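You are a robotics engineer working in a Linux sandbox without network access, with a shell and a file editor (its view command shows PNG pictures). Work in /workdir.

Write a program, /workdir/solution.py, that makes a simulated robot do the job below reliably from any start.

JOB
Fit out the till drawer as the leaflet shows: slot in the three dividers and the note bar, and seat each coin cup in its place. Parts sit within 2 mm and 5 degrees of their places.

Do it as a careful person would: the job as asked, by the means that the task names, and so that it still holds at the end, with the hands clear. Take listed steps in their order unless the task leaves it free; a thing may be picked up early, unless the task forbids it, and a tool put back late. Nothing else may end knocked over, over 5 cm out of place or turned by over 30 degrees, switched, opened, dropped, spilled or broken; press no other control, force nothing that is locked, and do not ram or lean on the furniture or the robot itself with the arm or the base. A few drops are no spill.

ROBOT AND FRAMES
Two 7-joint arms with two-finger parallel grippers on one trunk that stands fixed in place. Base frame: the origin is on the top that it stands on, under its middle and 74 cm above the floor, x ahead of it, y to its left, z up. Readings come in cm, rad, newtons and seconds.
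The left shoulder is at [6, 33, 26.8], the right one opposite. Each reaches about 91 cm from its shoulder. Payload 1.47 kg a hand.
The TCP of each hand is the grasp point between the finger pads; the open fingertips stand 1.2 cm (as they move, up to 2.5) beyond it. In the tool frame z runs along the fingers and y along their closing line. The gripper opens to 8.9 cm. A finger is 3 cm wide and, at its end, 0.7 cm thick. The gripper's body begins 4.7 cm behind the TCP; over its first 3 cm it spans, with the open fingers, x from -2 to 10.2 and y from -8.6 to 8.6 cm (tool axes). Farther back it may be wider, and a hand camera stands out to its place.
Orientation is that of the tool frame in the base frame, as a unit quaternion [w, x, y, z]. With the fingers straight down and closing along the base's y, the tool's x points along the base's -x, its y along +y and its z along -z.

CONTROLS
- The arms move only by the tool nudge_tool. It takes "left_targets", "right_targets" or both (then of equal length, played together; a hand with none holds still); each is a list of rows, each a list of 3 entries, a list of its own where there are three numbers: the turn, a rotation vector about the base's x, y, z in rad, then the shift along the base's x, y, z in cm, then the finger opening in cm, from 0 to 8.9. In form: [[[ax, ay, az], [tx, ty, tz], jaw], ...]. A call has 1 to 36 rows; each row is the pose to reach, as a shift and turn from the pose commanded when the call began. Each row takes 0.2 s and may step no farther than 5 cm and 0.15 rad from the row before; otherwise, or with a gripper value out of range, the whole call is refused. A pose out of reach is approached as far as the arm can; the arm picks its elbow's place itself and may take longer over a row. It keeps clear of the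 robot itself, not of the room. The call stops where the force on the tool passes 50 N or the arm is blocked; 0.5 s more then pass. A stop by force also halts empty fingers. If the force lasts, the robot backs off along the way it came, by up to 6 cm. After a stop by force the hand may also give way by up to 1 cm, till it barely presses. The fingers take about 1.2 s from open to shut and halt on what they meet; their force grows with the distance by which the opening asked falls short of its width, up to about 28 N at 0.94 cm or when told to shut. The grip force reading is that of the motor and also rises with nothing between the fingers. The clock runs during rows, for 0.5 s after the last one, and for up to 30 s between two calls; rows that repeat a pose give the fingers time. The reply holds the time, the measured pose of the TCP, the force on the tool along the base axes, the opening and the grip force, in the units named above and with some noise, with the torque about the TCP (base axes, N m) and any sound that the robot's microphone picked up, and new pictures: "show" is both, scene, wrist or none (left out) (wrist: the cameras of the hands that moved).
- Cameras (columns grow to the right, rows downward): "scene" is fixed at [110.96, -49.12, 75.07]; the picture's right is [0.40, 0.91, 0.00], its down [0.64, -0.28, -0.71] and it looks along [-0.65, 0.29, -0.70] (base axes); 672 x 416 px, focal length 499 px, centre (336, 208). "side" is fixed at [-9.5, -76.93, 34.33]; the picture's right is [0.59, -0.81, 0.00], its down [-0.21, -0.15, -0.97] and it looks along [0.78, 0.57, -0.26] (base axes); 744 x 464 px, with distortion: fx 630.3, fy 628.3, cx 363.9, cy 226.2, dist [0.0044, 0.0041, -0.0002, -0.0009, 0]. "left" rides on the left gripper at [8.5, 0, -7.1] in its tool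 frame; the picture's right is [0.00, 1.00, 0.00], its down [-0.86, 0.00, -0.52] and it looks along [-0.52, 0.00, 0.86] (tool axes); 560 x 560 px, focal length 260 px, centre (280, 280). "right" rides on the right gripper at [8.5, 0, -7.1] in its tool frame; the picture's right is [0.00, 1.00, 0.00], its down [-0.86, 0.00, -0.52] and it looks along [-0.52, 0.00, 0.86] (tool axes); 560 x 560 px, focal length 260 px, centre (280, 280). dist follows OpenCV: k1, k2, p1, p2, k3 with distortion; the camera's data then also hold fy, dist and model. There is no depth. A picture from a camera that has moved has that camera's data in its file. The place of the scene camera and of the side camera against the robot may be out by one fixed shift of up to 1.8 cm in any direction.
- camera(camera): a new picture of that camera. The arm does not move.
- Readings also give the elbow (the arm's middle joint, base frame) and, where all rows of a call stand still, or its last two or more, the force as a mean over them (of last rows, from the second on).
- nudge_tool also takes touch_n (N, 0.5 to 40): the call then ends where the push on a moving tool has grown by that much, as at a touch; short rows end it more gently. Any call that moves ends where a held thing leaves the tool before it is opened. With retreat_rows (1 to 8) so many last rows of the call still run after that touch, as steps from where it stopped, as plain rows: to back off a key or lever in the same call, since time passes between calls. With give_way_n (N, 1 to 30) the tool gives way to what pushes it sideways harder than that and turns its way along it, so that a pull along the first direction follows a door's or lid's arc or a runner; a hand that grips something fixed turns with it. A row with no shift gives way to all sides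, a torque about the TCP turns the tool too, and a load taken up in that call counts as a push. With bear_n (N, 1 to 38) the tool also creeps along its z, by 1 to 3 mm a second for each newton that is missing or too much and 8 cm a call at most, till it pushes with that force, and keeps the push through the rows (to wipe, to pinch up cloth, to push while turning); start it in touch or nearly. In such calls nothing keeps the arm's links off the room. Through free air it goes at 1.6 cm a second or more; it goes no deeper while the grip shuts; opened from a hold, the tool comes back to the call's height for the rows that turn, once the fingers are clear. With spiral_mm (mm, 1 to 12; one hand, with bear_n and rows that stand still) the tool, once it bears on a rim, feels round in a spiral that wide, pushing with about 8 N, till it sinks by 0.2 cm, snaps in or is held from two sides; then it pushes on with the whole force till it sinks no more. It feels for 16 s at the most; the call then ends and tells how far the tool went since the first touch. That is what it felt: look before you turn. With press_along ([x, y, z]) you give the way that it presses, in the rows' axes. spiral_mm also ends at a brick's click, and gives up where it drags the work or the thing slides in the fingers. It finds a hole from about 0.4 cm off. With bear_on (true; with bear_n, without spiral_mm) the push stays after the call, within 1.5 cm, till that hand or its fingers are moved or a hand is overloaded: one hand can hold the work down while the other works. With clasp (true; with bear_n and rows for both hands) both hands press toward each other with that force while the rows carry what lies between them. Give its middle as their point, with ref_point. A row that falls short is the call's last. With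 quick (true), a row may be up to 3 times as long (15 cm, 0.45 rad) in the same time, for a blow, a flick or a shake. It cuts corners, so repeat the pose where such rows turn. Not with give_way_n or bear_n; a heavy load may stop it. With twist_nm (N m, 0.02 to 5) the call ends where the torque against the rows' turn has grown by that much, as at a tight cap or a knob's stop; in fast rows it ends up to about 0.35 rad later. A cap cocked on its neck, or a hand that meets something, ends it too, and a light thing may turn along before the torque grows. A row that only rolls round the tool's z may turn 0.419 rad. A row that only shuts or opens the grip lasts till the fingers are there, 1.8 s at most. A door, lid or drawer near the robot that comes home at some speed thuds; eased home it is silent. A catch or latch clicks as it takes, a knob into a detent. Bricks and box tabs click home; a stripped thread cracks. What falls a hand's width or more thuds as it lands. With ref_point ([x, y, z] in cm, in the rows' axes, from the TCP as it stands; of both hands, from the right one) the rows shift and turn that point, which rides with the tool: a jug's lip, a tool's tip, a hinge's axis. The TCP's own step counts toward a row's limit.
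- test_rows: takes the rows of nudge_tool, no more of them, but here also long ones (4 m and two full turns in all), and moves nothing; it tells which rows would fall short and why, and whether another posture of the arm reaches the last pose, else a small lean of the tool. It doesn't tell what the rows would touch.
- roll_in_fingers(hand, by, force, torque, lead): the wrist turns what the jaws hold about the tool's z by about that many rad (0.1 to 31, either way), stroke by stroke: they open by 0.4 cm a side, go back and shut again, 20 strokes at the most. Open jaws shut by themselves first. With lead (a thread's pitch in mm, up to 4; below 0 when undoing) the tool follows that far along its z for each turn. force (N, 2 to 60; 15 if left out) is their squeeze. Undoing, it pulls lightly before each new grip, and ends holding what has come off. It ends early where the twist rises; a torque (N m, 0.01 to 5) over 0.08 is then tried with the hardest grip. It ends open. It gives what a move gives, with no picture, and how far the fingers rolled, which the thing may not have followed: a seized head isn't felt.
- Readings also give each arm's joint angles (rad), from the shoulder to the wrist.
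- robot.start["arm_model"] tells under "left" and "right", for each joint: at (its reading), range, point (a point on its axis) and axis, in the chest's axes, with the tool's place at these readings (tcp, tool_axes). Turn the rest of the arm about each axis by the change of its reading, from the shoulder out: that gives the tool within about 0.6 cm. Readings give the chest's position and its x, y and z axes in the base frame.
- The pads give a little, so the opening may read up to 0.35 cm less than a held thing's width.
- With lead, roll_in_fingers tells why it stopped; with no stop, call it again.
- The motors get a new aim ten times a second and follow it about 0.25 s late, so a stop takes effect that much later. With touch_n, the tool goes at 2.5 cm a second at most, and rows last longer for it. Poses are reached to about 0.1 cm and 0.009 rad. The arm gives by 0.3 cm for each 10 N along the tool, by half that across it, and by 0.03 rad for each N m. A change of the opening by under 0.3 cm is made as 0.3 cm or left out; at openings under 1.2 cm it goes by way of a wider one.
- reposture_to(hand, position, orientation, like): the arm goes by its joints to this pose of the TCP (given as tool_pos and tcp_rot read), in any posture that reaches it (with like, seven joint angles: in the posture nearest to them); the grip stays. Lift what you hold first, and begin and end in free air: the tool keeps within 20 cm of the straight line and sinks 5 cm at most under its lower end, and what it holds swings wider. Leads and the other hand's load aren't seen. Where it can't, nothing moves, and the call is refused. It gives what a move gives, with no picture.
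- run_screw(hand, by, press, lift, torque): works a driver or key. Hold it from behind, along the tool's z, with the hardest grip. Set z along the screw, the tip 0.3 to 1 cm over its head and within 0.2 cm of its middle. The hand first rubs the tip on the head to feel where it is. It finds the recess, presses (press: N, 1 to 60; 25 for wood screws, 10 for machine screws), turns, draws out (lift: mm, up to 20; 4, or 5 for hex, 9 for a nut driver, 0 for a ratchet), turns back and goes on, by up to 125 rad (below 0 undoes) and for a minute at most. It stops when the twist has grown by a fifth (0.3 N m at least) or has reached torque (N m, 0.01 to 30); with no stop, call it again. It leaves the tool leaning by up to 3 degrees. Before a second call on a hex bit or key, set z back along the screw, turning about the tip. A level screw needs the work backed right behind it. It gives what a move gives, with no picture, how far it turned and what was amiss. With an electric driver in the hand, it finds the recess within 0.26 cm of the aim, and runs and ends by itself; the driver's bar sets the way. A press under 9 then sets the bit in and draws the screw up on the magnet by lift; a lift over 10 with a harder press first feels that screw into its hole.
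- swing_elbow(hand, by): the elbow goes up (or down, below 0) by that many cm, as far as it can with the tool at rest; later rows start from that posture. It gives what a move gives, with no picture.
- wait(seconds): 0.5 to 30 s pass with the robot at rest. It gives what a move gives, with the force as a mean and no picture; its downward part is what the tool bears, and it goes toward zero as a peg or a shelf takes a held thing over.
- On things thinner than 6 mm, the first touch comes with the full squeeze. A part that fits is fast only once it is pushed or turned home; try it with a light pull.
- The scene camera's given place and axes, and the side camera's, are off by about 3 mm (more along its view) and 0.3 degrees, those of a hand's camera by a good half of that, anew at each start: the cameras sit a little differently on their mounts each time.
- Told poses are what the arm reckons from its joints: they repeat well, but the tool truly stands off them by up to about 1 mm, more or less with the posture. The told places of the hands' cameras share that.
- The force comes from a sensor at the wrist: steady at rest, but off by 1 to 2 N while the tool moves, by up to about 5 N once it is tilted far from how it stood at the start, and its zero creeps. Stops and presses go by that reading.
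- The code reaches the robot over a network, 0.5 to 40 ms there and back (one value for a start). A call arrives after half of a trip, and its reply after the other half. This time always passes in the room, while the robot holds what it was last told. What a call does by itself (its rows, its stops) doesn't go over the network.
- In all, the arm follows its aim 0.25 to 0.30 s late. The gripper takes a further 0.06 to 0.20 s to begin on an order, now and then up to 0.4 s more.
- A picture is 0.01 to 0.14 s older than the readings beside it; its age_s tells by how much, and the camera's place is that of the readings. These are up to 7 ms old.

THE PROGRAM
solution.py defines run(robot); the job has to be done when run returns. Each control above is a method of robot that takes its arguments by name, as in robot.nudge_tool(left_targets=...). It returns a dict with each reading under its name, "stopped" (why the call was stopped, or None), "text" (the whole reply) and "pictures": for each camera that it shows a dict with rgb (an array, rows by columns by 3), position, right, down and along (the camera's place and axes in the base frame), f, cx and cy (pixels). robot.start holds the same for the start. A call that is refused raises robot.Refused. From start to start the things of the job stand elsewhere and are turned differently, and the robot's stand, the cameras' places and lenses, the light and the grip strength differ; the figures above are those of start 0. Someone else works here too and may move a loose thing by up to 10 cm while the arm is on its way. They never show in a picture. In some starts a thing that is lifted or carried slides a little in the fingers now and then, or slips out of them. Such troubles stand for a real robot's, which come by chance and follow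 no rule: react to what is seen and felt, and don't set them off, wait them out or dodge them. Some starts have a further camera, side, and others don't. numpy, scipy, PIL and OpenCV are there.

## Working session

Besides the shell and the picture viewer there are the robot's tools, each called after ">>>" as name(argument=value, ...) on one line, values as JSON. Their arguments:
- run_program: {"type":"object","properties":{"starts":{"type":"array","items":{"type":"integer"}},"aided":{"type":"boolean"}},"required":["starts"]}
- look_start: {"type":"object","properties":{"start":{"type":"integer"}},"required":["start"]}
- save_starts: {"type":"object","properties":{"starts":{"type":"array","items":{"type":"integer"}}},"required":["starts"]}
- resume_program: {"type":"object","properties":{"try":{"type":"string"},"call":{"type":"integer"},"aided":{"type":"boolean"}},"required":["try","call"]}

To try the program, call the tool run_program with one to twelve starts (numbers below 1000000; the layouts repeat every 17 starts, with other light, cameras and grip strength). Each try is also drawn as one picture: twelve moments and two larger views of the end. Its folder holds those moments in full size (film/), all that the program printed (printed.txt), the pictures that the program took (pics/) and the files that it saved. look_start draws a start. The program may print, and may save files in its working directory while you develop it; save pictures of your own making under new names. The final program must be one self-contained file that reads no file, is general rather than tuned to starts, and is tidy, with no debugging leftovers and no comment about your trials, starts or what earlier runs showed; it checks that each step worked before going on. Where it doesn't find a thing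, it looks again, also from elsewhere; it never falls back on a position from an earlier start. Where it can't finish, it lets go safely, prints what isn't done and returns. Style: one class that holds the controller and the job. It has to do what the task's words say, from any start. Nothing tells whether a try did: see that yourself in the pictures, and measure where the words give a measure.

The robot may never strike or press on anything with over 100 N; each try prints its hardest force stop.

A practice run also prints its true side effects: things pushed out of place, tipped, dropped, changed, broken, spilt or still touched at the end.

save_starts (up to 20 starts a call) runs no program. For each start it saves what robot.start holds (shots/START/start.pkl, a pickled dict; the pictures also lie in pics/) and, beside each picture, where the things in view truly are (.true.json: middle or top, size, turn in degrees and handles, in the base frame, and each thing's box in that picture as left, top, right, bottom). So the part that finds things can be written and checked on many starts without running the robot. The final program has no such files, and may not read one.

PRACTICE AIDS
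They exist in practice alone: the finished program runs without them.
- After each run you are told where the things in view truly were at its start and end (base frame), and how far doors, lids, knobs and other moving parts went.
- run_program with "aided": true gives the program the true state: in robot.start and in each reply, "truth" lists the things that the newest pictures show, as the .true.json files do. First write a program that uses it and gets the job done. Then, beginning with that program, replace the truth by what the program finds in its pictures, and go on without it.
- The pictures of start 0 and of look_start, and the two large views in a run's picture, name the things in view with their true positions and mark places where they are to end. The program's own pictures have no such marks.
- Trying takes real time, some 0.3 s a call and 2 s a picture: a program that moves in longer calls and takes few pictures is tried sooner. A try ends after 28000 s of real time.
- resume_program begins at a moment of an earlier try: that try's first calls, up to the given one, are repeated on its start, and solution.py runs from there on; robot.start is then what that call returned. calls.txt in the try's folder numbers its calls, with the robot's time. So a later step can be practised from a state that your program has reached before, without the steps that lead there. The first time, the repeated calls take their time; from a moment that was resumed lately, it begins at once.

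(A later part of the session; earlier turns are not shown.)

```bash
cd /workdir; cat src/a_geometry.py
```

```text
"""Fit out the till drawer: coin divider, two note dividers, note bar, then the three coin cups.

Every thing has a model of edges and boxes. Its pose is found by fitting the edges to the pictures
of the hand cameras. The right hand does the work and the left hand lends a second view.
Lengths are in cm, angles in rad, and poses are 4 x 4 matrices in the base frame.
"""
from copy import copy
from itertools import product
from types import SimpleNamespace

import cv2
import numpy as np
from scipy.optimize import least_squares
from scipy.spatial import cKDTree
from scipy.spatial.transform import Rotation

# The drawer's frame: origin on the table under its middle, x to the right, y away from the knob.
OUTER_X, OUTER_Y, INNER_X, INNER_Y = 12.27, 11.97, 11.4, 11.1
RIM_Z, FLOOR_Z = 5.6, 0.6
GROOVE_DEPTH, PLAY = 0.4, 0.05
NOTE_X, COIN_Y, BAR_Y, CUP_Y = 3.9, -5.2, 4.0, -8.3
CUP_X = {"red": -7.8, "yellow": 0.0, "blue": 7.8}

# A part's frame: origin under its middle, z up, and y the line along which the jaws close on it.
DIVIDER_HEIGHT, DIVIDER_HALF, NOTCH_DEPTH = 4.5, 0.3, 0.8
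BAR_HEIGHT, BAR_HALF = 1.8, 0.6
CUP_HALF_X, CUP_HALF_Y, CUP_RIM, CUP_WALL, CUP_TAPER = 2.72, 3.52, 3.4, 0.27, 0.08
TAB_TOP, TAB_HALF = 4.8, 0.235
RACK_TOP, SLOT_FLOOR, BAR_REST, BOARD_TOP = 1.8, 0.6, 2.6, 1.2

# Each cup's hue, its tolerance at full saturation and the least saturation, once birch has its own tint.
CUP_HUES = {"red": (0, 20, 0.4), "yellow": (50, 21, 0.46), "blue": (224, 32, 0.34)}
BIRCH_TINT = np.array([1.08, 1.0, 0.87])

CAMERA_IN_TOOL = np.array([8.5, 0.0, -7.0])
JAW_OPEN = 8.9
PAD_IN_TOOL, FLANGE_IN_TOOL = 1.2, -24.7
CLEAR_Z = 7.2
# Spots to look at, which between them cover the right hand's part of the table.
LOOKOUTS = [(28, -21), (53, -19), (77, -22), (40, -31), (40, -9), (65, -31), (65, -9), (20, -9), (84, -10), (84, -31)]
UP = np.array([0.0, 0.0, 1.0])


# ---------------------------------------------------------------------------------------- poses

def make_pose(shift=(0, 0, 0), turn=(0, 0, 0)):
    pose = np.eye(4)
    pose[:3, :3] = Rotation.from_rotvec(turn).as_matrix()
    pose[:3, 3] = shift
    return pose


def inverse(pose):
    result = np.eye(4)
    result[:3, :3] = pose[:3, :3].T
    result[:3, 3] = -pose[:3, 3] @ pose[:3, :3]
    return result


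def transform(pose, points):
    return np.asarray(points, float) @ pose[:3, :3].T + pose[:3, 3]


def moved(pose, shift=(0, 0, 0), turn=(0, 0, 0)):
    """The pose shifted, and turned about its own origin, in base axes."""
    result = make_pose(turn=turn) @ pose
    result[:3, 3] = pose[:3, 3] + shift
    return result


def turned(pose, point, turn):
    """The pose turned about a point, in base axes."""
    return make_pose(point, turn) @ make_pose(-np.asarray(point, float)) @ pose


def backed(pose, distance):
    """A tool's pose drawn back along its fingers."""
    return pose @ make_pose((0, 0, -distance))


def difference(goal, start):
    """The shift and the turn, in base axes, that lead from start to goal."""
    turn = Rotation.from_matrix(goal[:3, :3] @ start[:3, :3].T).as_rotvec()
    return goal[:3, 3] - start[:3, 3], turn


def offset(pose, reference):
    """Shift and turn of a pose in the reference's own axes, as six numbers."""
    return np.concatenate(difference(inverse(reference) @ pose, np.eye(4)))


def unit(vectors):
    return vectors / np.maximum(np.linalg.norm(vectors, axis=-1, keepdims=True), 1e-9)


def wrap(angle):
    return (angle + np.pi) % (2 * np.pi) - np.pi


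def heading(vector):
    return np.arctan2(vector[1], vector[0])


def direction(yaw):
    return np.array([np.cos(yaw), np.sin(yaw), 0.0])


def hand_pose(position, yaw, lean=0.0):
    """Fingers down, the camera looking along the heading yaw, the fingertips leaning that way."""
    return make_pose(position, (0, 0, yaw)) @ make_pose(turn=(0, np.pi - lean, 0))


def viewing_pose(camera_position, yaw, lean=0.0):
    return hand_pose(camera_position, yaw, lean) @ make_pose(-CAMERA_IN_TOOL)


# --------------------------------------------------------------------------------------- shapes

def outline(points):
    return list(zip(points, points[1:] + points[:1]))


def rectangle(half_x, half_y, z):
    return [(-half_x, -half_y, z), (half_x, -half_y, z), (half_x, half_y, z), (-half_x, half_y, z)]


def prism_edges(profile, half):
    """Edges of an outline in x and z that is drawn out along y."""
    near, far = ([(x, y, z) for x, z in profile] for y in (-half, half))
    return outline(near) + outline(far) + list(zip(near, far))


def wall_boxes(outer_x, outer_y, inner_x, inner_y, floor, rim):
    boxes = [((-outer_x, -outer_y, 0), (outer_x, outer_y, floor))]
    for side in (-1, 1):
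        boxes.append(((side * inner_x, -outer_y, 0), (side * outer_x, outer_y, rim)))
        boxes.append(((-outer_x, side * inner_y, 0), (outer_x, side * outer_y, rim)))
    return boxes


def make_shape(edges, boxes):
    boxes = np.sort(np.array(boxes, float), axis=1)
    low, high = boxes[:, 0].min(0), boxes[:, 1].max(0)
    dots = np.concatenate([np.linspace(a, b, 2 + int(np.linalg.norm(np.subtract(b, a)) / 0.7)) for a, b in edges])
    return SimpleNamespace(edges=np.array(edges, float), boxes=boxes, low=low, high=high, dots=dots,
                           middle=(low + high) / 2, corners=np.array(list(product(*zip(low, high)))))


def slat_shape(length, half, height, cuts=(), veneer=0.0):
    """A slat with cuts (x, half width, lower and upper end of the wood left), ordered along x.

    A dark veneer makes the light top look narrower than the slat.
    """
    spans, x = [], -length / 2
    for middle, width, low, high in cuts:
        spans += [(x, middle - width, 0, height), (middle - width, middle + width, low, high)]
        x = middle + width
    spans.append((x, length / 2, 0, height))
    profile = [(x, low) for a, b, low, _ in spans for x in (a, b)]
    profile += [(x, high) for a, b, _, high in spans[::-1] for x in (b, a)]
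    profile = [point for point in profile if profile.count(point) == 1]
    edges = np.array(prism_edges(profile, half))
    edges[np.all(edges[..., 2] == height, axis=1)] *= (1, 1 - veneer / half, 1)
    return make_shape(edges, [((a, -half, low), (b, half, high)) for a, b, low, high in spans])


def drawer_shape():
    narrow, wide = DIVIDER_HALF + PLAY, BAR_HALF + PLAY
    edges = outline(rectangle(OUTER_X, OUTER_Y, RIM_Z))
    edges += list(zip(rectangle(OUTER_X, OUTER_Y, FLOOR_Z), rectangle(OUTER_X, OUTER_Y, RIM_Z)))
    boxes = wall_boxes(OUTER_X, OUTER_Y, INNER_X + GROOVE_DEPTH, INNER_Y + GROOVE_DEPTH, FLOOR_Z, RIM_Z)
    boxes.append(((-1.1, -OUTER_Y - 2, 1.7), (1.1, -OUTER_Y, 3.9)))
    walls = (([0, 1, 2], INNER_X, INNER_Y, ((-NOTE_X, narrow), (NOTE_X, narrow))),
             ([1, 0, 2], INNER_Y, INNER_X, ((COIN_Y, narrow), (BAR_Y, wide))))
    for (axes, end, distance, grooves), side in product(walls, (-1, 1)):
        face, back = side * distance, side * (distance + GROOVE_DEPTH)
        lips = [middle + way * width for middle, width in grooves for way in (-1, 1)]
        lands = list(zip([-end] + lips[1::2], lips[::2] + [end]))
        lines = [((a, face, RIM_Z), (b, face, RIM_Z)) for a, b in lands]
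        lines += [((a, back, RIM_Z), (b, back, RIM_Z)) for a, b in zip(lips[::2], lips[1::2])]
        lines += [((a, face, RIM_Z), (a, back, RIM_Z)) for a in lips]
        lines += [((a, face, RIM_Z), (a, face, FLOOR_Z + 0.5)) for a in lips]
        edges += list(np.array(lines)[..., axes])
        boxes += list(np.array([((a, face, 0), (b, back, RIM_Z)) for a, b in lands])[..., axes])
    return make_shape(edges, boxes)


def cup_shape():
    inner_x, inner_y, shoulder = CUP_HALF_X - CUP_WALL, CUP_HALF_Y - CUP_WALL, CUP_RIM - 0.08
    tab = [(-inner_x, 0.1), (-inner_x, shoulder), (-1.6, shoulder), (-1.2, TAB_TOP)]
    tab += [(-x, z) for x, z in tab[::-1]]
    edges = [(a, b) for a, b in prism_edges(tab, TAB_HALF) if min(abs(a[0]), abs(b[0])) < inner_x]
    edges += outline(rectangle(CUP_HALF_X, CUP_HALF_Y, CUP_RIM)) + outline(rectangle(inner_x, inner_y, CUP_RIM))
    edges += outline(rectangle(CUP_HALF_X - CUP_TAPER, CUP_HALF_Y - CUP_TAPER, 0))
    boxes = wall_boxes(CUP_HALF_X - CUP_TAPER, CUP_HALF_Y - CUP_TAPER, inner_x, inner_y, CUP_WALL, CUP_RIM)
    boxes += [((-inner_x, -TAB_HALF, 0), (inner_x, TAB_HALF, shoulder)),
              ((-1.2, -TAB_HALF, 0), (1.2, TAB_HALF, TAB_TOP))]
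    return make_shape(edges, boxes)


def fingertip_reach(jaw):
    """How far the fingertips stand beyond the TCP at this opening."""
    return np.interp(jaw, (0, 2.5, 5, 7, JAW_OPEN), (2.4, 2.45, 2.25, 1.85, 1.2))


def gripper_boxes(jaw):
    """The hand as boxes in the tool frame; the camera is the last of them."""
    tip, boxes = fingertip_reach(jaw), []
    for side in (-1, 1):
        pad = side * jaw / 2
        for half, thick, upper, lower in ((1.65, 0.75, tip - 1.7, tip), (1.65, 1.3, tip - 4.0, tip - 1.7),
                                          (2.0, 2.2, tip - 5.2, tip - 4.0), (2.0, 4.6, -7.0, tip - 5.2)):
            boxes.append(((-half, pad, upper), (half, pad + side * thick, lower)))
    boxes += [((-4.0, -6.0, -25.0), (4.0, 6.0, -5.0)), ((4.0, -2.5, -12.0), (10.2, 2.5, -4.7))]
    return np.sort(np.array(boxes), axis=1)


DRAWER = drawer_shape()
CUP = cup_shape()
COIN_DIVIDER = slat_shape(23.5, DIVIDER_HALF, DIVIDER_HEIGHT,
                          [(x, DIVIDER_HALF + PLAY, 0, DIVIDER_HEIGHT / 2) for x in (-NOTE_X, NOTE_X)], 0.06)
NOTE_DIVIDER = slat_shape(22.9, DIVIDER_HALF, DIVIDER_HEIGHT,
                          [(COIN_Y, DIVIDER_HALF + PLAY, DIVIDER_HEIGHT / 2, DIVIDER_HEIGHT),
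                           (BAR_Y, BAR_HALF + PLAY, 0, DIVIDER_HEIGHT - NOTCH_DEPTH)])
NOTE_BAR = slat_shape(23.5, BAR_HALF, BAR_HEIGHT)


def make_part(name, shape, places, rests, colour=None):
    """A part of the job. places are its right poses in the drawer, rests the ways it stands when loose."""
    return SimpleNamespace(name=name, shape=shape, places=places, rests=rests, colour=colour,
                           pose=np.eye(4), known=False, ground=0.0, seat=None)


def make_parts():
    """The parts in the order of the leaflet."""
    def either_way(position, yaw):
        return [make_pose(position, (yaw + turn) * UP) for turn in (0, np.pi)]

    in_slot, on_rests = [make_pose(SLOT_FLOOR * UP)], [make_pose(BAR_REST * UP)]
    standing = [make_pose((CUP.middle[2] + ground) * UP) for ground in (BOARD_TOP, 0)]
    leaning = [make_pose((CUP.middle[2] + 0.7 * BOARD_TOP) * UP, 0.29 * direction(yaw))
               for yaw in np.arange(8) * np.pi / 4]
    note_places = [make_pose((x, 0, FLOOR_Z), np.pi / 2 * UP) for x in (-NOTE_X, NOTE_X)]
    bar_z = FLOOR_Z + DIVIDER_HEIGHT - NOTCH_DEPTH
    return [make_part("coin divider", COIN_DIVIDER, either_way((0, COIN_Y, FLOOR_Z), 0), in_slot),
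            make_part("first note divider", NOTE_DIVIDER, note_places, in_slot),
            make_part("second note divider", NOTE_DIVIDER, note_places, in_slot),
            make_part("note bar", NOTE_BAR, either_way((0, BAR_Y, bar_z), 0), on_rests),
            *(make_part(colour + " cup", CUP, either_way((x, CUP_Y, FLOOR_Z), np.pi / 2), standing + leaning, colour)
              for colour, x in CUP_X.items())]


def middle_of(thing):
    return transform(thing.pose, thing.shape.middle)


def apart(shape, pose, other):
    """How far the shape's corners move at the most from one pose to the other."""
    return np.linalg.norm(transform(pose, shape.corners) - transform(other, shape.corners), axis=1).max()


def make_grasp(pad, yaw, lean, width, opening, cost):
    """A way to hold a part: the tool's pose in the part's frame, with the pads' middle at pad."""
    return SimpleNamespace(tool=backed(hand_pose(pad, yaw, lean), PAD_IN_TOOL), width=width, opening=opening, cost=cost)


def gripped(grip, grasp):
    """The part's pose in the tool frame as the pads force it: it can only slide and turn between them."""
    slide = offset(inverse(grip), grasp.tool) * (1, 0, 1, 0, 1, 0)
    return inverse(grasp.tool @ make_pose(slide[:3], slide[3:]))


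def upright_grasps(shape):
    """The ways to hold a shape from above so that it can go into the drawer."""
    if shape is CUP:
        return [make_grasp((np.cos(yaw) * np.sign(lean) * shift, 0, CUP_RIM + 0.1 + shift), yaw, lean,
                           2 * TAB_HALF, 1.9, 4 * abs(lean) + shift)
                for yaw, lean, shift in product((0, np.pi), np.arange(-8, 9) / 10, (0, 0.4))]
    z = 1.0 if shape is NOTE_BAR else shape.high[2] - 1.5
    return [make_grasp((x, 0, z), yaw, lean, 2 * shape.high[1], 2 * shape.high[1] + 1.8, 0.4 * abs(x) + 6 * abs(lean))
            for x, yaw, lean in product((0, -1.2, 1.2, -2.4, 2.4, -4, 4), (0, np.pi), np.arange(-3, 4) / 10)]


def hand_clears(pose, jaw, things, floor):
    """Whether the hand at this pose and opening is clear of the things and above the floor."""
    boxes = gripper_boxes(jaw)
    corners = np.concatenate([list(product(*box.T)) for box in boxes])
    dots = transform(inverse(pose), np.concatenate([transform(t.pose, t.shape.dots) for t in things]))[:, None]
    inside = np.all((dots > boxes[:, 0] - 0.12) & (dots < boxes[:, 1] + 0.12), axis=2)
    return not inside.any() and transform(pose, corners)[:, 2].min() > floor
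```

```bash
cd /workdir; cat src/b_vision.py src/c_search.py
```

```text
# ------------------------------------------------------------------------------------- pictures

def make_view(picture, mount, hands, slack):
    """A picture with its camera.

    The camera truly stands at told @ mount.pose @ sway: the mount's error is shared by all the
    camera's pictures, and the sway is the arm's error in this one, of about the size of slack.
    hands lists the (pose, boxes) of the grippers that may hide things.
    """
    told = make_pose(picture["position"])
    told[:3, :3] = Rotation.from_matrix(np.stack([picture[k] for k in ("right", "down", "along")], 1)).as_matrix()
    return SimpleNamespace(rgb=cv2.GaussianBlur(np.asarray(picture["rgb"], np.float32), (0, 0), 0.6),
                           focal=picture["f"], centre=np.array([picture["cx"], picture["cy"]]) - 0.5,
                           told=told, mount=mount, sway=np.eye(4), hands=hands, slack=slack)


def camera_pose(view):
    return view.told @ view.mount.pose @ view.sway


def project(view, points):
    local = transform(inverse(camera_pose(view)), points)
    return view.centre + view.focal * local[..., :2] / np.maximum(local[..., 2:], 1e-3)


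def point_at_height(view, pixel, z):
    camera = camera_pose(view)
    ray = camera[:3, :3] @ np.append((pixel - view.centre) / view.focal, 1)
    return camera[:3, 3] + ray * (z - camera[2, 3]) / min(ray[2], -1e-3)


def sample(image, pixels):
    """The image's values at a grid (rows, columns, 2) of pixel positions."""
    pixels = np.clip(pixels, -1e4, 1e4).astype(np.float32)
    return cv2.remap(image, pixels, None, cv2.INTER_CUBIC, borderMode=cv2.BORDER_REPLICATE)


def in_sight(view, points, solids):
    """Which points lie in the picture with none of the solids, (pose, boxes), in front of them."""
    pixels = project(view, points)
    seen = np.all((pixels > 3) & (pixels < np.array(view.rgb.shape[1::-1]) - 4), axis=1)
    eye = camera_pose(view)[:3, 3]
    for grow, group in ((0.1, view.hands), (-0.004, solids)):
        for pose, boxes in group:
            start = transform(inverse(pose), eye)
            rays = transform(inverse(pose), points[seen]) - start + 1e-9
            enter, leave = 0.0, 1.0
            for axis in range(3):
                a = (boxes[:, 0, axis] - grow - start[axis]) / rays[:, axis, None]
                b = (boxes[:, 1, axis] + grow - start[axis]) / rays[:, axis, None]
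                enter, leave = np.maximum(enter, np.minimum(a, b)), np.minimum(leave, np.maximum(a, b))
            seen[seen] = ~np.any(enter < leave, axis=1)
    return seen


def solids_of(things):
    return [(thing.pose, thing.shape.boxes) for thing in things]


def edge_points(view, thing, others):
    """Points along the thing's edges that the view can show, a few pixels apart."""
    edges = thing.shape.edges
    ends = project(view, transform(thing.pose, edges))
    lengths = np.linalg.norm(ends[:, 1] - ends[:, 0], axis=1)
    counts = np.minimum(np.ceil((lengths - 3) / 4), 120).astype(int).clip(0)
    edge = np.repeat(np.arange(len(edges)), counts)
    share = np.concatenate([(np.arange(n) + 1) / (n + 1) for n in counts])[:, None]
    along = edges[edge, 1] - edges[edge, 0]
    local = edges[edge, 0] + share * along
    world = transform(thing.pose, local)
    seen = in_sight(view, world, solids_of([thing, *(t for t in others if t is not thing)]))
    seen &= world[:, 2] > thing.ground
    local, along, edge = local[seen], along[seen], edge[seen]
    pixels = project(view, transform(thing.pose, local))
    tangent = unit(project(view, transform(thing.pose, local + 0.01 * unit(along))) - pixels)
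    normal = tangent[:, ::-1] * (1, -1)
    a, b = cKDTree(pixels).query_pairs(4.0, output_type="ndarray").T
    gap = np.abs(np.sum((pixels[a] - pixels[b]) * normal[a], axis=1))
    merged = (edge[a] != edge[b]) & (np.abs(np.sum(normal[a] * normal[b], axis=1)) > 0.9) & (gap < 2.8)
    crowded = np.zeros(len(pixels), bool)
    crowded[a[merged]] = crowded[b[merged]] = True
    return SimpleNamespace(local=local, pixels=pixels, tangent=tangent, normal=normal, edge=edge, crowded=crowded,
                           weight=np.where(crowded, 0.3, 1.0) / np.sqrt(np.bincount(edge)[edge]))


def edge_profiles(view, points, reach):
    """Steps along the points' normals, the contrast across them there, and where it peaks as an edge does."""
    steps = np.arange(-reach - 1, reach + 1.01, 0.5)
    line = points.pixels[:, None] + steps[:, None] * points.normal[:, None]
    before, middle, after = (sample(view.rgb, line + k * points.tangent[:, None]) for k in (-1, 0, 1))
    profile = (before + middle + after) / 3
    across = np.linalg.norm(profile[:, 2:] - profile[:, :-2], axis=2)
    askew = np.linalg.norm(after - before, axis=2)[:, 2:-2] / 2
    left, peak, right = across[:, :-2], across[:, 1:-1], across[:, 2:]
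    noise = 3.0 + 0.02 * profile[:, 2:-2].mean(axis=2)
    valid = (peak >= left) & (peak > right) & (peak > noise) & (askew < 0.6 * peak)
    return steps[2:-2] + 0.25 * valid * (right - left) / np.maximum(2 * peak - left - right, 1e-6), peak * valid


def edge_misses(view, points, reach):
    """For each point: how far along its normal the picture's edge lies (nan if none), and its contrast."""
    steps, contrast = edge_profiles(view, points, reach)
    best = np.arange(len(steps)), np.argmax(np.sqrt(contrast) * np.exp(-(steps / reach) ** 2), axis=1)
    return np.where(contrast[best] > 0, steps[best], np.nan), contrast[best]


def level_moves(span, swing):
    """The ways in which a thing slides and turns on the level, as shifts and turns."""
    return np.array([(span, 0, 0, 0, 0, 0), (0, span, 0, 0, 0, 0), (0, 0, 0, 0, 0, swing)], float)


def snap(views, thing, others, moves):
    """Move the thing, by up to each of three moves, to where the most of its edges meet those of the pictures."""
    middle = transform(thing.pose, thing.shape.middle)
    sizes = np.linalg.norm(moves * np.repeat([1, thing.shape.high[0] / 2], 3), axis=1)
    grid = np.array(list(product(*(np.linspace(-1, 1, 2 * min(int(size / 0.07), 12) + 3) for size in sizes))))
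    score = -1e-3 * np.abs(grid).sum(axis=1)
    for view in views:
        points = edge_points(view, thing, others)
        if len(points.local):
            world = transform(thing.pose, points.local)
            ways = [0.01 * (move[:3] + np.cross(move[3:], world - middle)) for move in moves]
            slopes = [np.sum((project(view, world + way) - points.pixels) * points.normal, axis=1) for way in ways]
            steps = np.float32(grid) @ np.float32(slopes) * 100
            reach = np.ceil(np.abs(steps).max())
            contrast = edge_profiles(view, points, reach)[1]
            merit = cv2.GaussianBlur(contrast / (contrast + 10), (9, 1), 2.0) * points.weight[:, None]
            score += merit[np.arange(len(merit)), np.int32(2 * (steps + reach) + 0.5)].sum(axis=1)
    best = grid[score.argmax()] @ moves
    thing.pose = moved(turned(thing.pose, middle, best[3:]), best[:3])


def fit(views, loose, others=(), reaches=(3, 3, 2, 1.5, 1.5), calibrate=False):
    """Move things until their edges lie on those in the pictures.

    loose lists (thing, spread): how far the thing may be off its present pose, as six numbers in
    its own axes. The others only hide edges. The views' sway is fitted along, and with calibrate
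    also the mount of the first view's camera.
    """
    things = [thing for thing, _ in loose]
    unknowns = [(thing, "pose", thing.pose, spread) for thing, spread in loose]
    unknowns += [(view, "sway", np.eye(4), np.repeat([view.slack, view.slack / 40], 3)) for view in views]
    if calibrate:
        unknowns.append((views[0].mount, "pose", np.eye(4), np.repeat([0.2, 0.005], 3)))
    stiffness = 1 / np.concatenate([spread for *_, spread in unknowns]) ** 2
    for reach in reaches:
        matrix = np.diag(stiffness)
        pull = -stiffness * np.concatenate([offset(getattr(o, name), prior) for o, name, prior, _ in unknowns])
        for (i, thing), (j, view) in product(enumerate(things), enumerate(views)):
            points = edge_points(view, thing, (*things, *others))
            if not len(points.local):
                continue
            miss, contrast = edge_misses(view, points, reach)
            relative = inverse(camera_pose(view)) @ thing.pose
            seen = transform(relative, points.local)
            slope = np.c_[points.normal, -np.sum(points.normal * seen[:, :2], axis=1) / seen[:, 2]]
            slope *= view.focal / seen[:, 2:]
            own = slope @ relative[:3, :3]
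            rows = np.zeros((len(miss), len(unknowns), 6))
            rows[:, i] = np.c_[own, np.cross(points.local, own)]
            rows[:, len(things) + j] = -np.c_[slope, np.cross(seen, slope)]
            if calibrate and view.mount is views[0].mount:
                rows[:, -1] = rows[:, len(things) + j]
            rows = rows.reshape(len(miss), -1)
            weight = np.isfinite(miss) * np.where(points.crowded, 0.1, 1.0) * np.minimum(contrast / 20, 1)
            miss = np.nan_to_num(miss)
            weight /= (1 + (miss / (0.4 * reach)) ** 2) ** 2
            weight /= 0.1 + (0.01 + (0.012 * view.focal / seen[:, 2]) ** 2) * np.bincount(points.edge)[points.edge]
            matrix += rows.T @ (rows * weight[:, None])
            pull += rows.T @ (weight * miss)
        for (owner, name, _, _), step in zip(unknowns, np.linalg.solve(matrix, pull).reshape(-1, 6)):
            setattr(owner, name, getattr(owner, name) @ make_pose(step[:3], step[3:]))


def agreement(views, thing, others=()):
    """The share of the thing's edges that the pictures bear out; short edges count nearly as long ones."""
    found = total = 0.0
    for view in views:
        points = edge_points(view, thing, others)
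        if len(points.local):
            miss, _ = edge_misses(view, points, 1.5)
            found += points.weight[np.abs(miss) < np.where(points.crowded, 1.6, 0.9)].sum()
            total += points.weight.sum()
    return found / (total + 1.0)


def best_match(views, thing, others, poses, moves, spread):
    """Fit the thing from each of the poses. Gives the best agreement and the pose that has it."""
    others, best = [other for other in others if other is not thing], (0.0, thing.pose)
    for pose in poses:
        trial, trial_views = copy(thing), [copy(view) for view in views]
        trial.pose = pose
        snap(trial_views, trial, others, moves)
        fit(trial_views, [(trial, spread)], others)
        best = max(best, (agreement(trial_views, trial, others), trial.pose), key=lambda match: match[0])
    return best


def register(view, thing, others):
    """Set the view's sway so that the picture's thing lies on the known one. Gives their agreement."""
    starts = [moved(thing.pose, rise * UP) for rise in (0, -0.35, 0.35)]
    rigid = copy(view)
    rigid.slack = 1e-3
    score, seen = best_match([rigid], thing, others, starts, level_moves(0.9, 0.02), np.repeat([0.3, 0.008], 3))
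    view.sway = inverse(view.told @ view.mount.pose) @ thing.pose @ inverse(seen) @ camera_pose(view)
    return score


def pictured_plane(view, z, centre, half, cell, known):
    """The picture laid onto a square of the level plane at height z: colours, points, and which are of use.

    Those on the hands and on the edges of known things are of no use in a search.
    """
    steps = np.arange(-half, half, cell)
    points = np.stack([*np.meshgrid(steps + centre[0], steps + centre[1]), np.full((len(steps),) * 2, z)], -1)
    pixels = project(view, points)
    free = np.ones(view.rgb.shape[:2], np.float32)
    for thing in known:
        for pixel in edge_points(view, thing, known).pixels:
            cv2.circle(free, np.int32(pixel.round()).tolist(), 3, 0, -1)
    useful = in_sight(view, points.reshape(-1, 3), ()).reshape(points.shape[:2]) & (sample(free, pixels) > 0.5)
    return sample(view.rgb, pixels), points, useful


def outline_matches(view, shape, rest, centre, half, known, count, cell=0.25):
    """The likeliest poses of a shape that lies like rest, shifted and turned, by the edges of its top."""
    edges = transform(rest, shape.edges)
    level = edges[..., 2].max()
    edges = edges[np.all(np.abs(edges[..., 2] - level) < 0.2, axis=1), :, :2]
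    radius = np.linalg.norm(edges, axis=2).max()
    image, points, useful = pictured_plane(view, level, centre, half + radius, cell, known)
    image = 100 * np.log(image.clip(0) + 25)
    gradient = np.stack([cv2.Sobel(image, cv2.CV_32F, *order) / 8 for order in ((1, 0), (0, 1))], -1)
    energy = np.sum(gradient ** 2, axis=(2, 3)) + 1e-6
    strength = cv2.erode(useful.astype(np.float32), None) * energy / (energy + 40)
    reach = int(radius / cell) + 2
    best, best_yaw = np.zeros_like(strength), np.zeros_like(strength)
    lengths = np.abs(edges[:, 1] - edges[:, 0])
    for yaw in np.arange(0, np.pi, min(0.35 / radius, 0.1)):
        axes = np.array([[np.cos(yaw), np.sin(yaw)], [-np.sin(yaw), np.cos(yaw)]], np.float32)
        score = 0
        for axis in (0, 1):
            stencil = np.zeros((2 * reach + 1,) * 2, np.uint8)
            lines = (edges[lengths.argmax(axis=1) == axis] @ axes / cell + reach) * 16
            cv2.polylines(stencil, np.int32(lines.round()), False, 255, 1, cv2.LINE_AA, 4)
            square = np.sum(np.tensordot(gradient, axes[1 - axis], 1) ** 2, axis=2) / energy
            stencil = stencil.astype(np.float32) * lengths[:, axis].sum() / max(stencil.sum(), 1)
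            score += cv2.filter2D(strength * square ** 4, -1, stencil, borderType=cv2.BORDER_CONSTANT)
        best_yaw[score > best] = yaw
        best = np.maximum(best, score)
    poses = []
    for _ in range(count):
        peak = np.unravel_index(best.argmax(), best.shape)
        poses.append(make_pose((*points[peak][:2], 0), best_yaw[peak] * UP) @ rest)
        apart = np.abs(transform(inverse(make_pose(points[peak], best_yaw[peak] * UP)), points))
        best[(apart[..., 0] < radius) & (apart[..., 1] < 0.7)] = 0
    return poses


def has_colour(rgb, colour):
    """Which of the white-balanced colours are those of the cup of that colour."""
    hue, saturation, value = np.moveaxis(cv2.cvtColor(np.float32(rgb).clip(0, 255), cv2.COLOR_RGB2HSV), -1, 0)
    middle, tolerance, least = CUP_HUES[colour]
    return (np.abs((hue - middle + 180) % 360 - 180) < tolerance * saturation) & (saturation > least) & (value > 12)


def colour_patches(view, colour):
    """Outlines of the patches of a cup's colour that could, by their size, be the most of a cup."""
    mask = has_colour(view.rgb * view.mount.gain, colour).astype(np.uint8)
    mask = cv2.morphologyEx(cv2.morphologyEx(mask, cv2.MORPH_OPEN, None), cv2.MORPH_CLOSE, np.ones((5, 5)))
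    patches = []
    for contour in cv2.findContours(mask, cv2.RETR_EXTERNAL, cv2.CHAIN_APPROX_SIMPLE)[0]:
        pixels = contour[:, 0].astype(float)
        spot = point_at_height(view, (pixels.min(0) + pixels.max(0)) / 2, CUP_RIM)
        depth = transform(inverse(camera_pose(view)), spot)[2]
        if depth < 60 and 12 < cv2.contourArea(contour) * (depth / view.focal) ** 2 < 110:
            patches.append(SimpleNamespace(view=view, pixels=pixels, spot=spot))
    return patches


def patch_matches(views, colour, rests):
    """Poses of a cup, lying about like one of the rests, whose outlines are those of the coloured patches."""
    ways = np.array([(np.cos(a), np.sin(a)) for a in np.arange(0, 2 * np.pi, np.pi / 16)])
    corners = np.unique(CUP.edges.reshape(-1, 3), axis=0)
    patches = [colour_patches(view, colour) for view in views]
    for patch in sum(patches, []):
        extents = patch.pixels @ ways.T
        beyond = patch.pixels[extents.argmax(axis=0)] + 3 * ways
        patch.extent = extents.max(axis=0) + 1
        patch.whole = in_sight(patch.view, np.array([point_at_height(patch.view, p, CUP_RIM) for p in beyond]), ())
    matches = []
    for group in product(*(found or [None] for found in patches)):
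        group = [patch for patch in group if patch]
        if not group or np.ptp([patch.spot for patch in group], axis=0).max() > 5:
            continue

        def misses(change, start):
            points = transform(moved(start, change[:3], change[3:]), corners - CUP.middle)
            gaps = [(project(p.view, points) @ ways.T).max(axis=0) - p.extent for p in group]
            gaps = [np.where(p.whole, gap, np.minimum(gap, 0)) for p, gap in zip(group, gaps)]
            return np.concatenate([*gaps, change / (3, 3, 0.05, 0.01, 0.01, 3)])

        for rest, yaw in product(rests, np.arange(0, 2 * np.pi, np.pi / 4)):
            if yaw < np.pi or rest[2, 2] < 0.5:
                start = moved(rest, np.mean([patch.spot for patch in group], axis=0) * (1, 1, 0)) @ make_pose(turn=yaw * UP)
                result = least_squares(misses, np.zeros(6), loss="soft_l1", ftol=1e-3, max_nfev=25, args=(start,))
                pose = moved(start, result.x[:3], result.x[3:]) @ make_pose(-CUP.middle)
                matches.append((result.cost / len(group), pose))
    poses = []
    for _, pose in sorted(matches, key=lambda match: match[0]):
        if all(cKDTree(transform(other, CUP.corners)).query(transform(pose, CUP.corners))[0].max() > 0.4
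               for other in poses):
            poses.append(pose)
    return poses


def surface_colours(views, thing, others):
    """The colours that the pictures show on the middles of the thing's larger faces."""
    points = []
    for low, high in thing.shape.boxes:
        for axis in range(3):
            if np.all(np.delete(high - low, axis) > 1.0):
                shares = [(-0.001, 1.001) if k == axis else (0.2, 0.4, 0.6, 0.8) for k in range(3)]
                points += [low + share * (high - low) for share in np.array(list(product(*shares)))]
    points = transform(thing.pose, points)
    solids = solids_of([thing, *(t for t in others if t is not thing)])
    return np.concatenate([sample(view.rgb, project(view, points)[None])[0][in_sight(view, points, solids)]
                           for view in views])
```

```bash
cd /workdir; cat src/d_motion.py src/z_dev.py
```

```text
# ------------------------------------------------------------------------------------ the robot

class TillFitter:
    """Controls the robot and does the job. A step that goes wrong raises RuntimeError."""

    def __init__(self, robot):
        self.robot = robot
        self.reading = robot.start
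        self.shoulder = {hand: np.add(robot.start["chest position"], robot.start["arm_model"][hand]["point"][0])
                         for hand in ("left", "right")}
        self.jaw = dict.fromkeys(self.shoulder, JAW_OPEN)
        self.mount = {hand: SimpleNamespace(pose=np.eye(4), gain=np.ones(3)) for hand in self.shoulder}
        self.aim = {hand: self.tool(hand) for hand in self.shoulder}
        self.held = {}
        self.drawer = make_part("drawer", DRAWER, [], [np.eye(4)])
        self.parts = make_parts()
        self.lookout_views = {}

    # ---- moving

    def tool(self, hand="right"):
        w, x, y, z = self.reading[hand + "_tcp_rot"]
        return make_pose(self.reading[hand + "_tool_pos"], Rotation.from_quat([x, y, z, w]).as_rotvec())

    def width(self, hand="right"):
        return self.reading[hand + "_width"]

    def nudge(self, poses, hand="right", **options):
        """Play one call's poses. Tells whether they ran to their end, and notices a lost part.

        The arm scatters about the commanded pose, from which the rows count, so that is kept in aim.
        """
        rows = [difference(pose, self.aim[hand]) for pose in poses]
        targets = [[turn.tolist(), shift.tolist(), float(self.jaw[hand])] for shift, turn in rows]
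        self.reading = self.robot.nudge_tool(**{hand + "_targets": targets}, **options)
        shift, turn = difference(self.tool(hand), poses[-1])
        arrived = self.reading["stopped"] is None and np.linalg.norm(shift) < 0.25 and np.linalg.norm(turn) < 0.02
        self.aim[hand] = moved(poses[-1], 0.15 * shift, 0.15 * turn) if arrived else self.tool(hand)
        for holder, hold in list(self.held.items()):
            if self.width(holder) < hold.width - 0.25:
                del self.held[holder]
                hold.part.known = False
                raise RuntimeError(f"the {hold.part.name} slipped out of the fingers")
            hold.part.pose = self.tool(holder) @ hold.grip
        return self.reading["stopped"] is None

    def wrist_roll(self, pose, hand="right"):
        """Roughly the last joint's angle at this pose."""
        return wrap(np.pi - self.yaw(pose) + heading(pose[:3, 3] - self.shoulder[hand]))

    @staticmethod
    def yaw(pose):
        """The heading in which the camera looks once the tool's lean is taken out."""
        w, _, _, z = np.roll(Rotation.from_matrix(pose[:3, :3] @ np.diag([-1, 1, -1])).as_quat(), 1)
        return 2 * np.arctan2(z, w)

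    def path(self, start, goal, hand, step):
        """Poses along the straight way, which turns the way round that the wrist allows."""
        swing = wrap(heading(goal[:3, 3] - self.shoulder[hand]) - heading(start[:3, 3] - self.shoulder[hand]))
        spin = self.wrist_roll(start, hand) - self.wrist_roll(goal, hand) + swing
        shift, lean = difference(moved(goal, turn=-spin * UP), start)
        count = int(np.ceil(max(np.linalg.norm(shift) / step, (abs(spin) + np.linalg.norm(lean)) / 0.13, 1)))
        return [moved(moved(start, shift * share, lean * share), turn=spin * share * UP)
                for share in np.arange(1, count + 1) / count]

    def follow(self, poses, hand="right", **options):
        """Go through the poses. Tells whether nothing stopped the hand."""
        return all(self.nudge(poses[first:first + 22], hand, **options) for first in range(0, len(poses), 22))

    def move(self, *goals, hand="right", step=3.5):
        """Go through free air by way of the goals."""
        poses = [self.aim[hand]]
        for goal in goals:
            poses += self.path(poses[-1], goal, hand, step)
        free = self.follow(poses[1:] + poses[-1:], hand)
        shift, turn = difference(goals[-1], self.tool(hand))
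        if not free or np.linalg.norm(shift) > 0.8 or np.linalg.norm(turn) > 0.04:
            raise RuntimeError(f"the {hand} hand did not get to {goals[-1][:3, 3].round(1)}")

    def travel(self, goal, hand="right"):
        """Go to the goal high enough for the hand and its load to pass over everything."""
        start = self.aim[hand]
        height = max(pose[2, 3] + max(CLEAR_Z - self.lowest(pose, hand), 0) for pose in (start, goal))
        above = [moved(pose, (height - pose[2, 3]) * UP) for pose in (start, goal)]
        if min(self.lowest(pose, hand) for pose in (start, goal)) > CLEAR_Z + 2:
            above = []
        self.move(*above, goal, hand=hand)

    def lowest(self, pose, hand):
        """The height of the lowest point of the hand and its load at this pose."""
        low = (pose @ (0, 0, fingertip_reach(self.width(hand)), 1))[2] - 1.5
        if hand in self.held:
            hold = self.held[hand]
            low = min(low, transform(pose @ hold.grip, hold.part.shape.corners)[:, 2].min())
        return low

    def feel_to(self, goal, force, step=0.4, hand="right"):
        """Go to the goal slowly, stopping at a touch. Gives how far the hand is still from it."""
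        poses = self.path(self.aim[hand], goal, hand, step)
        self.follow(poses + poses[-1:], hand, touch_n=force)
        return np.linalg.norm(difference(goal, self.tool(hand))[0])

    def set_jaw(self, opening, hand="right"):
        self.jaw[hand] = opening
        self.nudge([self.aim[hand]], hand)

    def awkwardness(self, pose, hand="right"):
        """Zero at a pose that the arm takes with ease, growing to one at its limits."""
        x, y, along = transform(inverse(backed(pose, -FLANGE_IN_TOOL)), self.shoulder[hand])
        stretch = np.hypot(along, np.hypot(x, y) - 7.6)
        return max(0, (stretch - 57) / 6.5, (17 - stretch) / 6, (abs(self.wrist_roll(pose, hand)) - 2.0) / 0.75)

    def reachable(self, *goals, hand="right"):
        poses = [self.tool(hand)]
        for goal in goals:
            poses += self.path(poses[-1], goal, hand, 100)[::-6][::-1]
        rows = [[turn.tolist(), shift.tolist(), self.jaw[hand]]
                for shift, turn in (difference(pose, poses[0]) for pose in poses[1:])]
        return "every row is in reach" in self.robot.test_rows(**{hand + "_targets": rows})["text"]

    def make_ready(self):
        """Lift both hands, park the left one and give the right arm a posture that suits the whole table."""
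        for hand, height in (("left", 35), ("right", 30)):
            self.move(moved(self.tool(hand), max(height - self.tool(hand)[2, 3], 0.5) * UP), hand=hand)
            self.jaw[hand] = 0
        self.park_left()
        self.reading = self.robot.reposture_to(hand="right", position=[48, -25, 28], orientation=[0, 1, 0, 0],
                                               like=[0, 0, 0, 1.7, 0, 1.4, 0])
        self.aim["right"] = self.tool()
        self.set_jaw(0)

    def park_left(self):
        self.move(hand_pose((34, 12, 36), 0), hand="left")



# ---- development hook (not part of the final program)
import pickle as _pk, time as _time, traceback as _tb
np.set_printoptions(precision=3, suppress=True, linewidth=200)
_LOG = open('dev.txt', 'w')
def dbg(*a):
    print(*a, file=_LOG, flush=True)
def _fmt(t): return f"{middle_of(t).round(2)} {Rotation.from_matrix(t.pose[:3,:3]).as_euler('xyz',True).round(1)}"
def _hook(name, after):
    old = getattr(TillFitter, name, None)
    if old is None: return
    def new(self, *a, **k):
        try:
            r = old(self, *a, **k)
        except RuntimeError as e:
            if not getattr(e, 'told', 0): dbg(f"[{self.reading['clock']:.0f}] !! {name}: {e}"); e.told = 1
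            raise
        s = after(self, r, *a, **k)
        if s: dbg(f"[{self.reading['clock']:.0f}] {name}: {s}")
        return r
    setattr(TillFitter, name, new)
_N = [0]
def _dump(self, views, tag):
    _N[0] += 1
    vs = [copy(v) for v in views]
    for v in vs: v.rgb = cv2.imencode('.jpg', v.rgb.clip(0, 255).round().astype(np.uint8), [1, 97, cv2.IMWRITE_JPEG_SAMPLING_FACTOR, cv2.IMWRITE_JPEG_SAMPLING_FACTOR_444])[1]
    _pk.dump((tag, vs, [(t.name, t.pose, t.ground, t.known) for t in (self.drawer, *self.parts)]), open(f'd{_N[0]:03d}.pkl', 'wb'))
    return f"d{_N[0]}"
def _held(self, views, part, *a, **k):
    place = min(part.places, key=lambda p: apart(part.shape, part.pose, self.drawer.pose @ p))
    o = offset(part.pose, self.drawer.pose @ place)
    return (f"{_dump(self, views, part.name)} off {(o[:3]*10).round(2)} {(o[3:]*1e3).round(1)} ag",
            *[f"{agreement([v], t, self.known()):.2f}" for v in views for t in (part, self.drawer)],
            f"grip {self.held['right'].grip[:3,3].round(2)}")
_hook('measure_held', lambda *a, **k: ' '.join(_held(*a, **k)))
_hook('calibrate', lambda s, r: f"{_fmt(s.drawer)} mount {(offset(s.mount['right'].pose, np.eye(4))*[10,10,10,1e3,1e3,1e3]).round(1)}")
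_hook('search', lambda s, r, part, spot: f"{part.name} {tuple(map(int,spot))} {r[0]:.2f} {_fmt(SimpleNamespace(shape=part.shape,pose=r[1]))}" + (' '+_dump(s, s.views_of(spot), part.name) if r[0] < .86 else ''))
_hook('confirm', lambda s, r, part, views: f"{part.name} {r} {_fmt(part)} {agreement(views, part, s.known()):.2f} {_dump(s, views, part.name)}")
_hook('plan', lambda s, r, part, *a: f"{part.name} " + ("None" if r is None else f"tool {r[0].tool[:3,3].round(1)} z {r[0].tool[:3,2].round(2)} w {r[0].width:.1f} goal {r[1]}"))
_hook('feel_to', lambda s, r, *a, **k: f"short {r:.2f} F {s.reading['right_wrist_force']} T {s.reading['right_ft_torque']} w {s.width()} {(s.reading['stopped'] or '')[:22]}")
_hook('line_up', lambda s, r, *a: f"aim err {(np.concatenate(difference(s.tool(), s.aim['right']))*[10,10,10,1e3,1e3,1e3]).round(1)}")
for _n in ('take', 'insert', 'find', 'find_drawer', 'move', 'nudge'): _hook(_n, lambda *a, **k: None)
_run = run
def run(robot):
    t0 = _time.time()
    try:
        _run(robot)
    except Exception:
        dbg(_tb.format_exc()); print('CRASH')
    dbg('real', round(_time.time() - t0), 'cpu', round(_time.process_time()))
```

```bash
cd /workdir; cat src/e_job.py
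```

```text
    # ---- looking

    def look(self, hand="right", slack=0.04):
        picture = self.robot.camera(camera=hand)["pictures"][hand]
        hands = [(self.tool(h), gripper_boxes(self.width(h))[:-1 if h == hand else None]) for h in self.shoulder]
        return make_view(picture, self.mount[hand], hands, slack)

    def known(self):
        return [thing for thing in (self.drawer, *self.parts) if thing.known]

    def look_at(self, target, yaw, distance=22):
        """A view of the target along the heading yaw, with the hand tilted as far as the reach asks for."""
        upright = viewing_pose(target + distance * (UP - 0.33 * direction(yaw)), yaw)
        axis = direction(heading(target - self.shoulder["right"]) - np.pi / 2)
        tilt = min(np.arange(-3, 8) / 10,
                   key=lambda tilt: abs(tilt) + self.awkwardness(turned(upright, target, tilt * axis)))
        self.travel(turned(upright, target, tilt * axis))
        return self.look()

    def views_of(self, spot):
        """Two crossing views of a spot on the table. They are kept till something is found changed."""
        if spot not in self.lookout_views:
            yaws = sorted((np.pi / 2, np.pi), key=lambda yaw: abs(wrap(yaw - self.yaw(self.tool()))))
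            self.lookout_views[spot] = [self.look_at(np.array([*spot, 4.0]), yaw) for yaw in yaws]
        return self.lookout_views[spot]

    def lookouts(self, thing):
        """The spots to look at: nearest first to where the thing was last seen, if it ever was."""
        if thing.pose[:3, 3].any():
            return sorted(LOOKOUTS, key=lambda spot: np.linalg.norm(middle_of(thing)[:2] - spot))
        first = LOOKOUTS[1 if thing.shape is DRAWER else 2 if thing.shape is CUP else 0]
        return sorted(LOOKOUTS, key=lambda spot: spot != first)

    def set_drawer(self, pose):
        self.drawer.pose, self.drawer.known = pose, True
        for part in self.parts:
            if part.seat is not None:
                part.pose = pose @ part.seat

    def match_drawer(self, view, poses):
        """Take the drawer to be where it fits the view best, starting from the poses, if it fits well."""
        best = (0.0, None)
        before = self.drawer.pose, self.drawer.known
        for pose in poses:
            self.set_drawer(make_pose((*pose[:2, 3], 0), heading(pose[:3, 0]) * UP))
            match = best_match([view], self.drawer, self.known(), [self.drawer.pose], level_moves(0.7, 0.03),
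                               (0.3, 0.3, 0.2, 0.003, 0.003, 0.03))
            best = max(best, match, key=lambda match: match[0])
        self.set_drawer(best[1] if best[0] > 0.72 else before[0])
        self.drawer.known = before[1] or best[0] > 0.72
        return best[0] > 0.72

    def find_drawer(self):
        """Look for the drawer from one spot after another, then check it from right above it."""
        for spot in self.lookouts(self.drawer):
            target = np.array([*spot, RIM_Z])
            for _ in range(2):
                view = self.look_at(target, np.pi, 27)
                found = outline_matches(view, DRAWER, np.eye(4), target, 20, [], 2)
                poses = [pose @ make_pose(turn=quarter * np.pi / 2 * UP) for pose in found for quarter in range(4)]
                if self.match_drawer(view, poses) and np.linalg.norm(middle_of(self.drawer)[:2] - target[:2]) < 7:
                    return view
                target = found[0][:3, 3] + RIM_Z * UP
                if np.linalg.norm(target[:2] - spot) > 16:
                    break
        raise RuntimeError("the drawer is nowhere to be seen")

    def calibrate(self):
        """Find the drawer, and by views of it from three sides how the camera sits and tints."""
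        views = [self.find_drawer()]
        views += [self.look_at(middle_of(self.drawer), yaw, 25) for yaw in (1.5 * np.pi, 0.5 * np.pi)]
        self.set_drawer(make_pose((*self.drawer.pose[:2, 3], 0), heading(self.drawer.pose[:3, 0]) * UP))
        if min(register(view, self.drawer, []) for view in views) < 0.7:
            raise RuntimeError("the drawer did not keep still")
        fit(views, [(self.drawer, (1, 1, 0.02, 0.001, 0.001, 0.1))], calibrate=True)
        floor = transform(self.drawer.pose, list(product(range(-6, 7), range(-6, 7), [FLOOR_Z])))
        tint = np.median(sample(views[0].rgb, project(views[0], floor)[None])[0], axis=0)
        self.mount["right"].gain = BIRCH_TINT * tint[1] / tint

    def search(self, part, spot):
        """The agreement and pose of the best match for a loose part near the spot."""
        views, known = self.views_of(spot), self.known()
        if part.shape is not CUP:
            part.ground = RACK_TOP + 0.1
            poses = [pose for view, rest in product(views, part.rests)
                     for pose in outline_matches(view, part.shape, rest, spot, 14, known, 6)]
            if part.shape is NOTE_DIVIDER:
                poses += [turned(pose, pose[:3, 3], np.pi * UP) for pose in poses]
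            return best_match(views, part, known, poses, level_moves(0.6, 0.02), (0.5, 0.5, 0.1, 0.02, 0.005, 0.05))
        options = level_moves(0.5, 0.1), (0.3, 0.3, 0.2, 0.05, 0.05, 0.05)
        score, pose = best_match(views, part, known, patch_matches(views, part.colour, part.rests)[:6], *options)
        if score == 0:
            return score, pose
        poses = [rest @ make_pose(-CUP.middle, heading(pose[:3, 0]) * UP) for rest in part.rests]
        poses = [moved(p, (transform(pose, CUP_RIM * UP) - transform(p, CUP_RIM * UP)) * (1, 1, 0)) for p in poses]
        return best_match(views, part, known, [pose, *poses], *options)

    def find(self, part):
        """Look for a loose part from one spot after another, and closer at a doubtful match."""
        for spot in self.lookouts(part):
            score, pose = self.search(part, spot)
            if 0.55 < score < 0.86:
                score, pose = self.search(part, tuple(transform(pose, part.shape.middle)[:2].round()))
            if score > 0.8:
                part.pose, part.known = pose, True
                return
        raise RuntimeError(f"the {part.name} is nowhere to be seen")

    def confirm(self, part, views):
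        """Refine a known part's pose in new views. Tells whether it is still there."""
        tilt = 0.03 if part.shape is CUP else 0.01
        score, pose = best_match(views, part, self.known(), [part.pose], level_moves(0.6, 0.04),
                                 (0.3, 0.3, 0.1, tilt, tilt, 0.05))
        if score > 0.7:
            part.pose = pose
        return score > 0.7

    def measure_held(self, part, helped):
        """Fit the held part and the drawer below it in the same pictures, so that the arm's errors drop out."""
        hold, tool = self.held["right"], self.tool()
        views = [self.look(slack=1e-3)]
        if not self.match_drawer(views[0], [self.drawer.pose]):
            raise RuntimeError("the drawer is not where it was")
        if helped:
            views.append(self.look("left", slack=0.3))
            register(views[1], self.drawer, self.known())
        slides = np.array([(*tool[:3, 0] * 0.5, 0, 0, 0), (*tool[:3, 2] * 0.5, 0, 0, 0), (0, 0, 0, *tool[:3, 1] * 0.06)])
        snap(views, part, self.known(), slides)
        part.pose = tool @ gripped(inverse(tool) @ part.pose, hold.grasp)
        fit(views, [(part, (0.2, 0.05, 0.2, 0.003, 0.03, 0.004)), (self.drawer, (0.2, 0.2, 0.1, 0.002, 0.002, 0.01))],
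            self.known())
        self.set_drawer(self.drawer.pose)
        hold.grip = inverse(tool) @ part.pose
        return views

    # ---- taking and placing

    def free_places(self, part):
        taken = [middle_of(other) for other in self.parts if other.seat is not None and other is not part]
        return [place for place in part.places
                if all(np.linalg.norm(transform(self.drawer.pose @ place, part.shape.middle) - middle) > 1
                       for middle in taken)]

    def plan(self, part, grasps, goals):
        """The easiest grasp and goal, by its index, with which the hand can take the part and set it there."""
        others = [thing for thing in self.known() if thing is not part]
        options = []
        for grasp, (index, goal) in product(grasps, enumerate(goals)):
            tools = part.pose @ grasp.tool, goal @ grasp.tool
            strains = [self.awkwardness(pose) for tool in tools for pose in (tool, backed(tool, 5))]
            if max(strains) < 1:
                options.append((grasp.cost + np.sum(np.square(strains)), index, grasp, tools))
        for _, index, grasp, (take, put) in sorted(options, key=lambda option: option[0]):
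            if (all(hand_clears(backed(take, back), grasp.opening, [part, *others], max(part.ground, 1.4))
                    for back in (0, 1.5, 3))
                    and all(hand_clears(moved(put, rise * UP), grasp.width + 1.2, others, 1.4) for rise in (0, 1.5, 3))
                    and self.reachable(backed(take, 7), take, moved(take, 7 * UP), moved(put, 7 * UP), put)):
                return grasp, index
        return None

    def take(self, part, grasp):
        """Look at the part once more, grip it and lift it clear."""
        self.jaw["right"] = grasp.opening
        self.travel(backed(part.pose @ grasp.tool, 7.5))
        self.lookout_views = {}
        if not self.confirm(part, [self.look()]):
            part.known = False
            raise RuntimeError(f"the {part.name} is not where it was")
        goal = part.pose @ grasp.tool
        self.move(backed(goal, 3.6))
        if self.feel_to(goal, 5) > 0.4:
            raise RuntimeError(f"the fingers met something on the way to the {part.name}")
        self.set_jaw(0)
        if abs(self.width() - grasp.width) > 0.3:
            raise RuntimeError(f"the fingers missed the {part.name}")
        self.held["right"] = SimpleNamespace(part=part, grasp=grasp, width=self.width(),
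                                             grip=gripped(inverse(self.tool()) @ part.pose, grasp))
        part.ground, part.seat = 0.0, None
        self.move(moved(self.aim["right"], 2 * UP), step=0.5)

    def line_up(self, part, place, helped):
        """Bring the held part just above its place, as closely as the pictures tell."""
        above = make_pose((RIM_Z + 0.4 - place[2, 3]) * UP) @ place
        for _ in range(4):
            self.measure_held(part, helped)
            goal = self.drawer.pose @ above @ inverse(self.held["right"].grip)
            shift, turn = difference(goal, self.aim["right"])
            self.move(goal, step=0.5)
            if np.linalg.norm(shift) < 0.15 and np.linalg.norm(turn) < 0.012:
                return

    def lower(self, part, place, helped):
        """Lower the lined-up part by feel. Tells whether it got home."""
        depth = offset(part.pose, self.drawer.pose @ place)[2]
        for force, most in ((6, 1.3), (6, 6), (10, 6), (14, 6)):
            self.feel_to(moved(self.aim["right"], -min(depth + 0.4, most) * UP), force)
            self.measure_held(part, helped)
            before, error = depth, offset(part.pose, self.drawer.pose @ place)
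            depth = error[2]
            if depth < 0.15:
                return True
            if depth > before - 0.15 or abs(error[4]) * part.shape.high[0] > 0.3:
                break
        return False

    def insert(self, part, place):
        helped = part.shape is not CUP
        start = moved(self.drawer.pose @ place, (CLEAR_Z - place[2, 3]) * UP)
        self.travel(start @ inverse(self.held["right"].grip))
        if helped:
            self.move(viewing_pose((37, 1, 30), -0.35, 0.25), hand="left")
        for _ in range(4):
            self.line_up(part, place, helped)
            if self.lower(part, place, helped):
                break
            self.move(moved(self.aim["right"], (RIM_Z + 1 - part.pose[2, 3]) * UP), step=0.5)
        else:
            raise RuntimeError(f"the {part.name} would not go in")
        self.let_go()
        part.seat = place
        self.set_drawer(self.drawer.pose)
        if helped:
            self.park_left()

    def let_go(self):
        hold = self.held.pop("right")
        self.set_jaw(hold.width + 1.2)
        self.move(moved(self.aim["right"], 4 * UP), step=1)

    # ---- the job

    def run(self):
        self.make_ready()
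        self.calibrate()
        for part in self.parts:
            self.find(part)
        for part in self.parts:
            places = self.free_places(part)
            plan = self.plan(part, upright_grasps(part.shape), [self.drawer.pose @ place for place in places])
            if plan is None:
                print("no plan", part.name)
                continue
            self.take(part, plan[0])
            self.insert(part, places[plan[1]])
        self.look_at(middle_of(self.drawer), np.pi)


def run(robot):
    TillFitter(robot).run()
```

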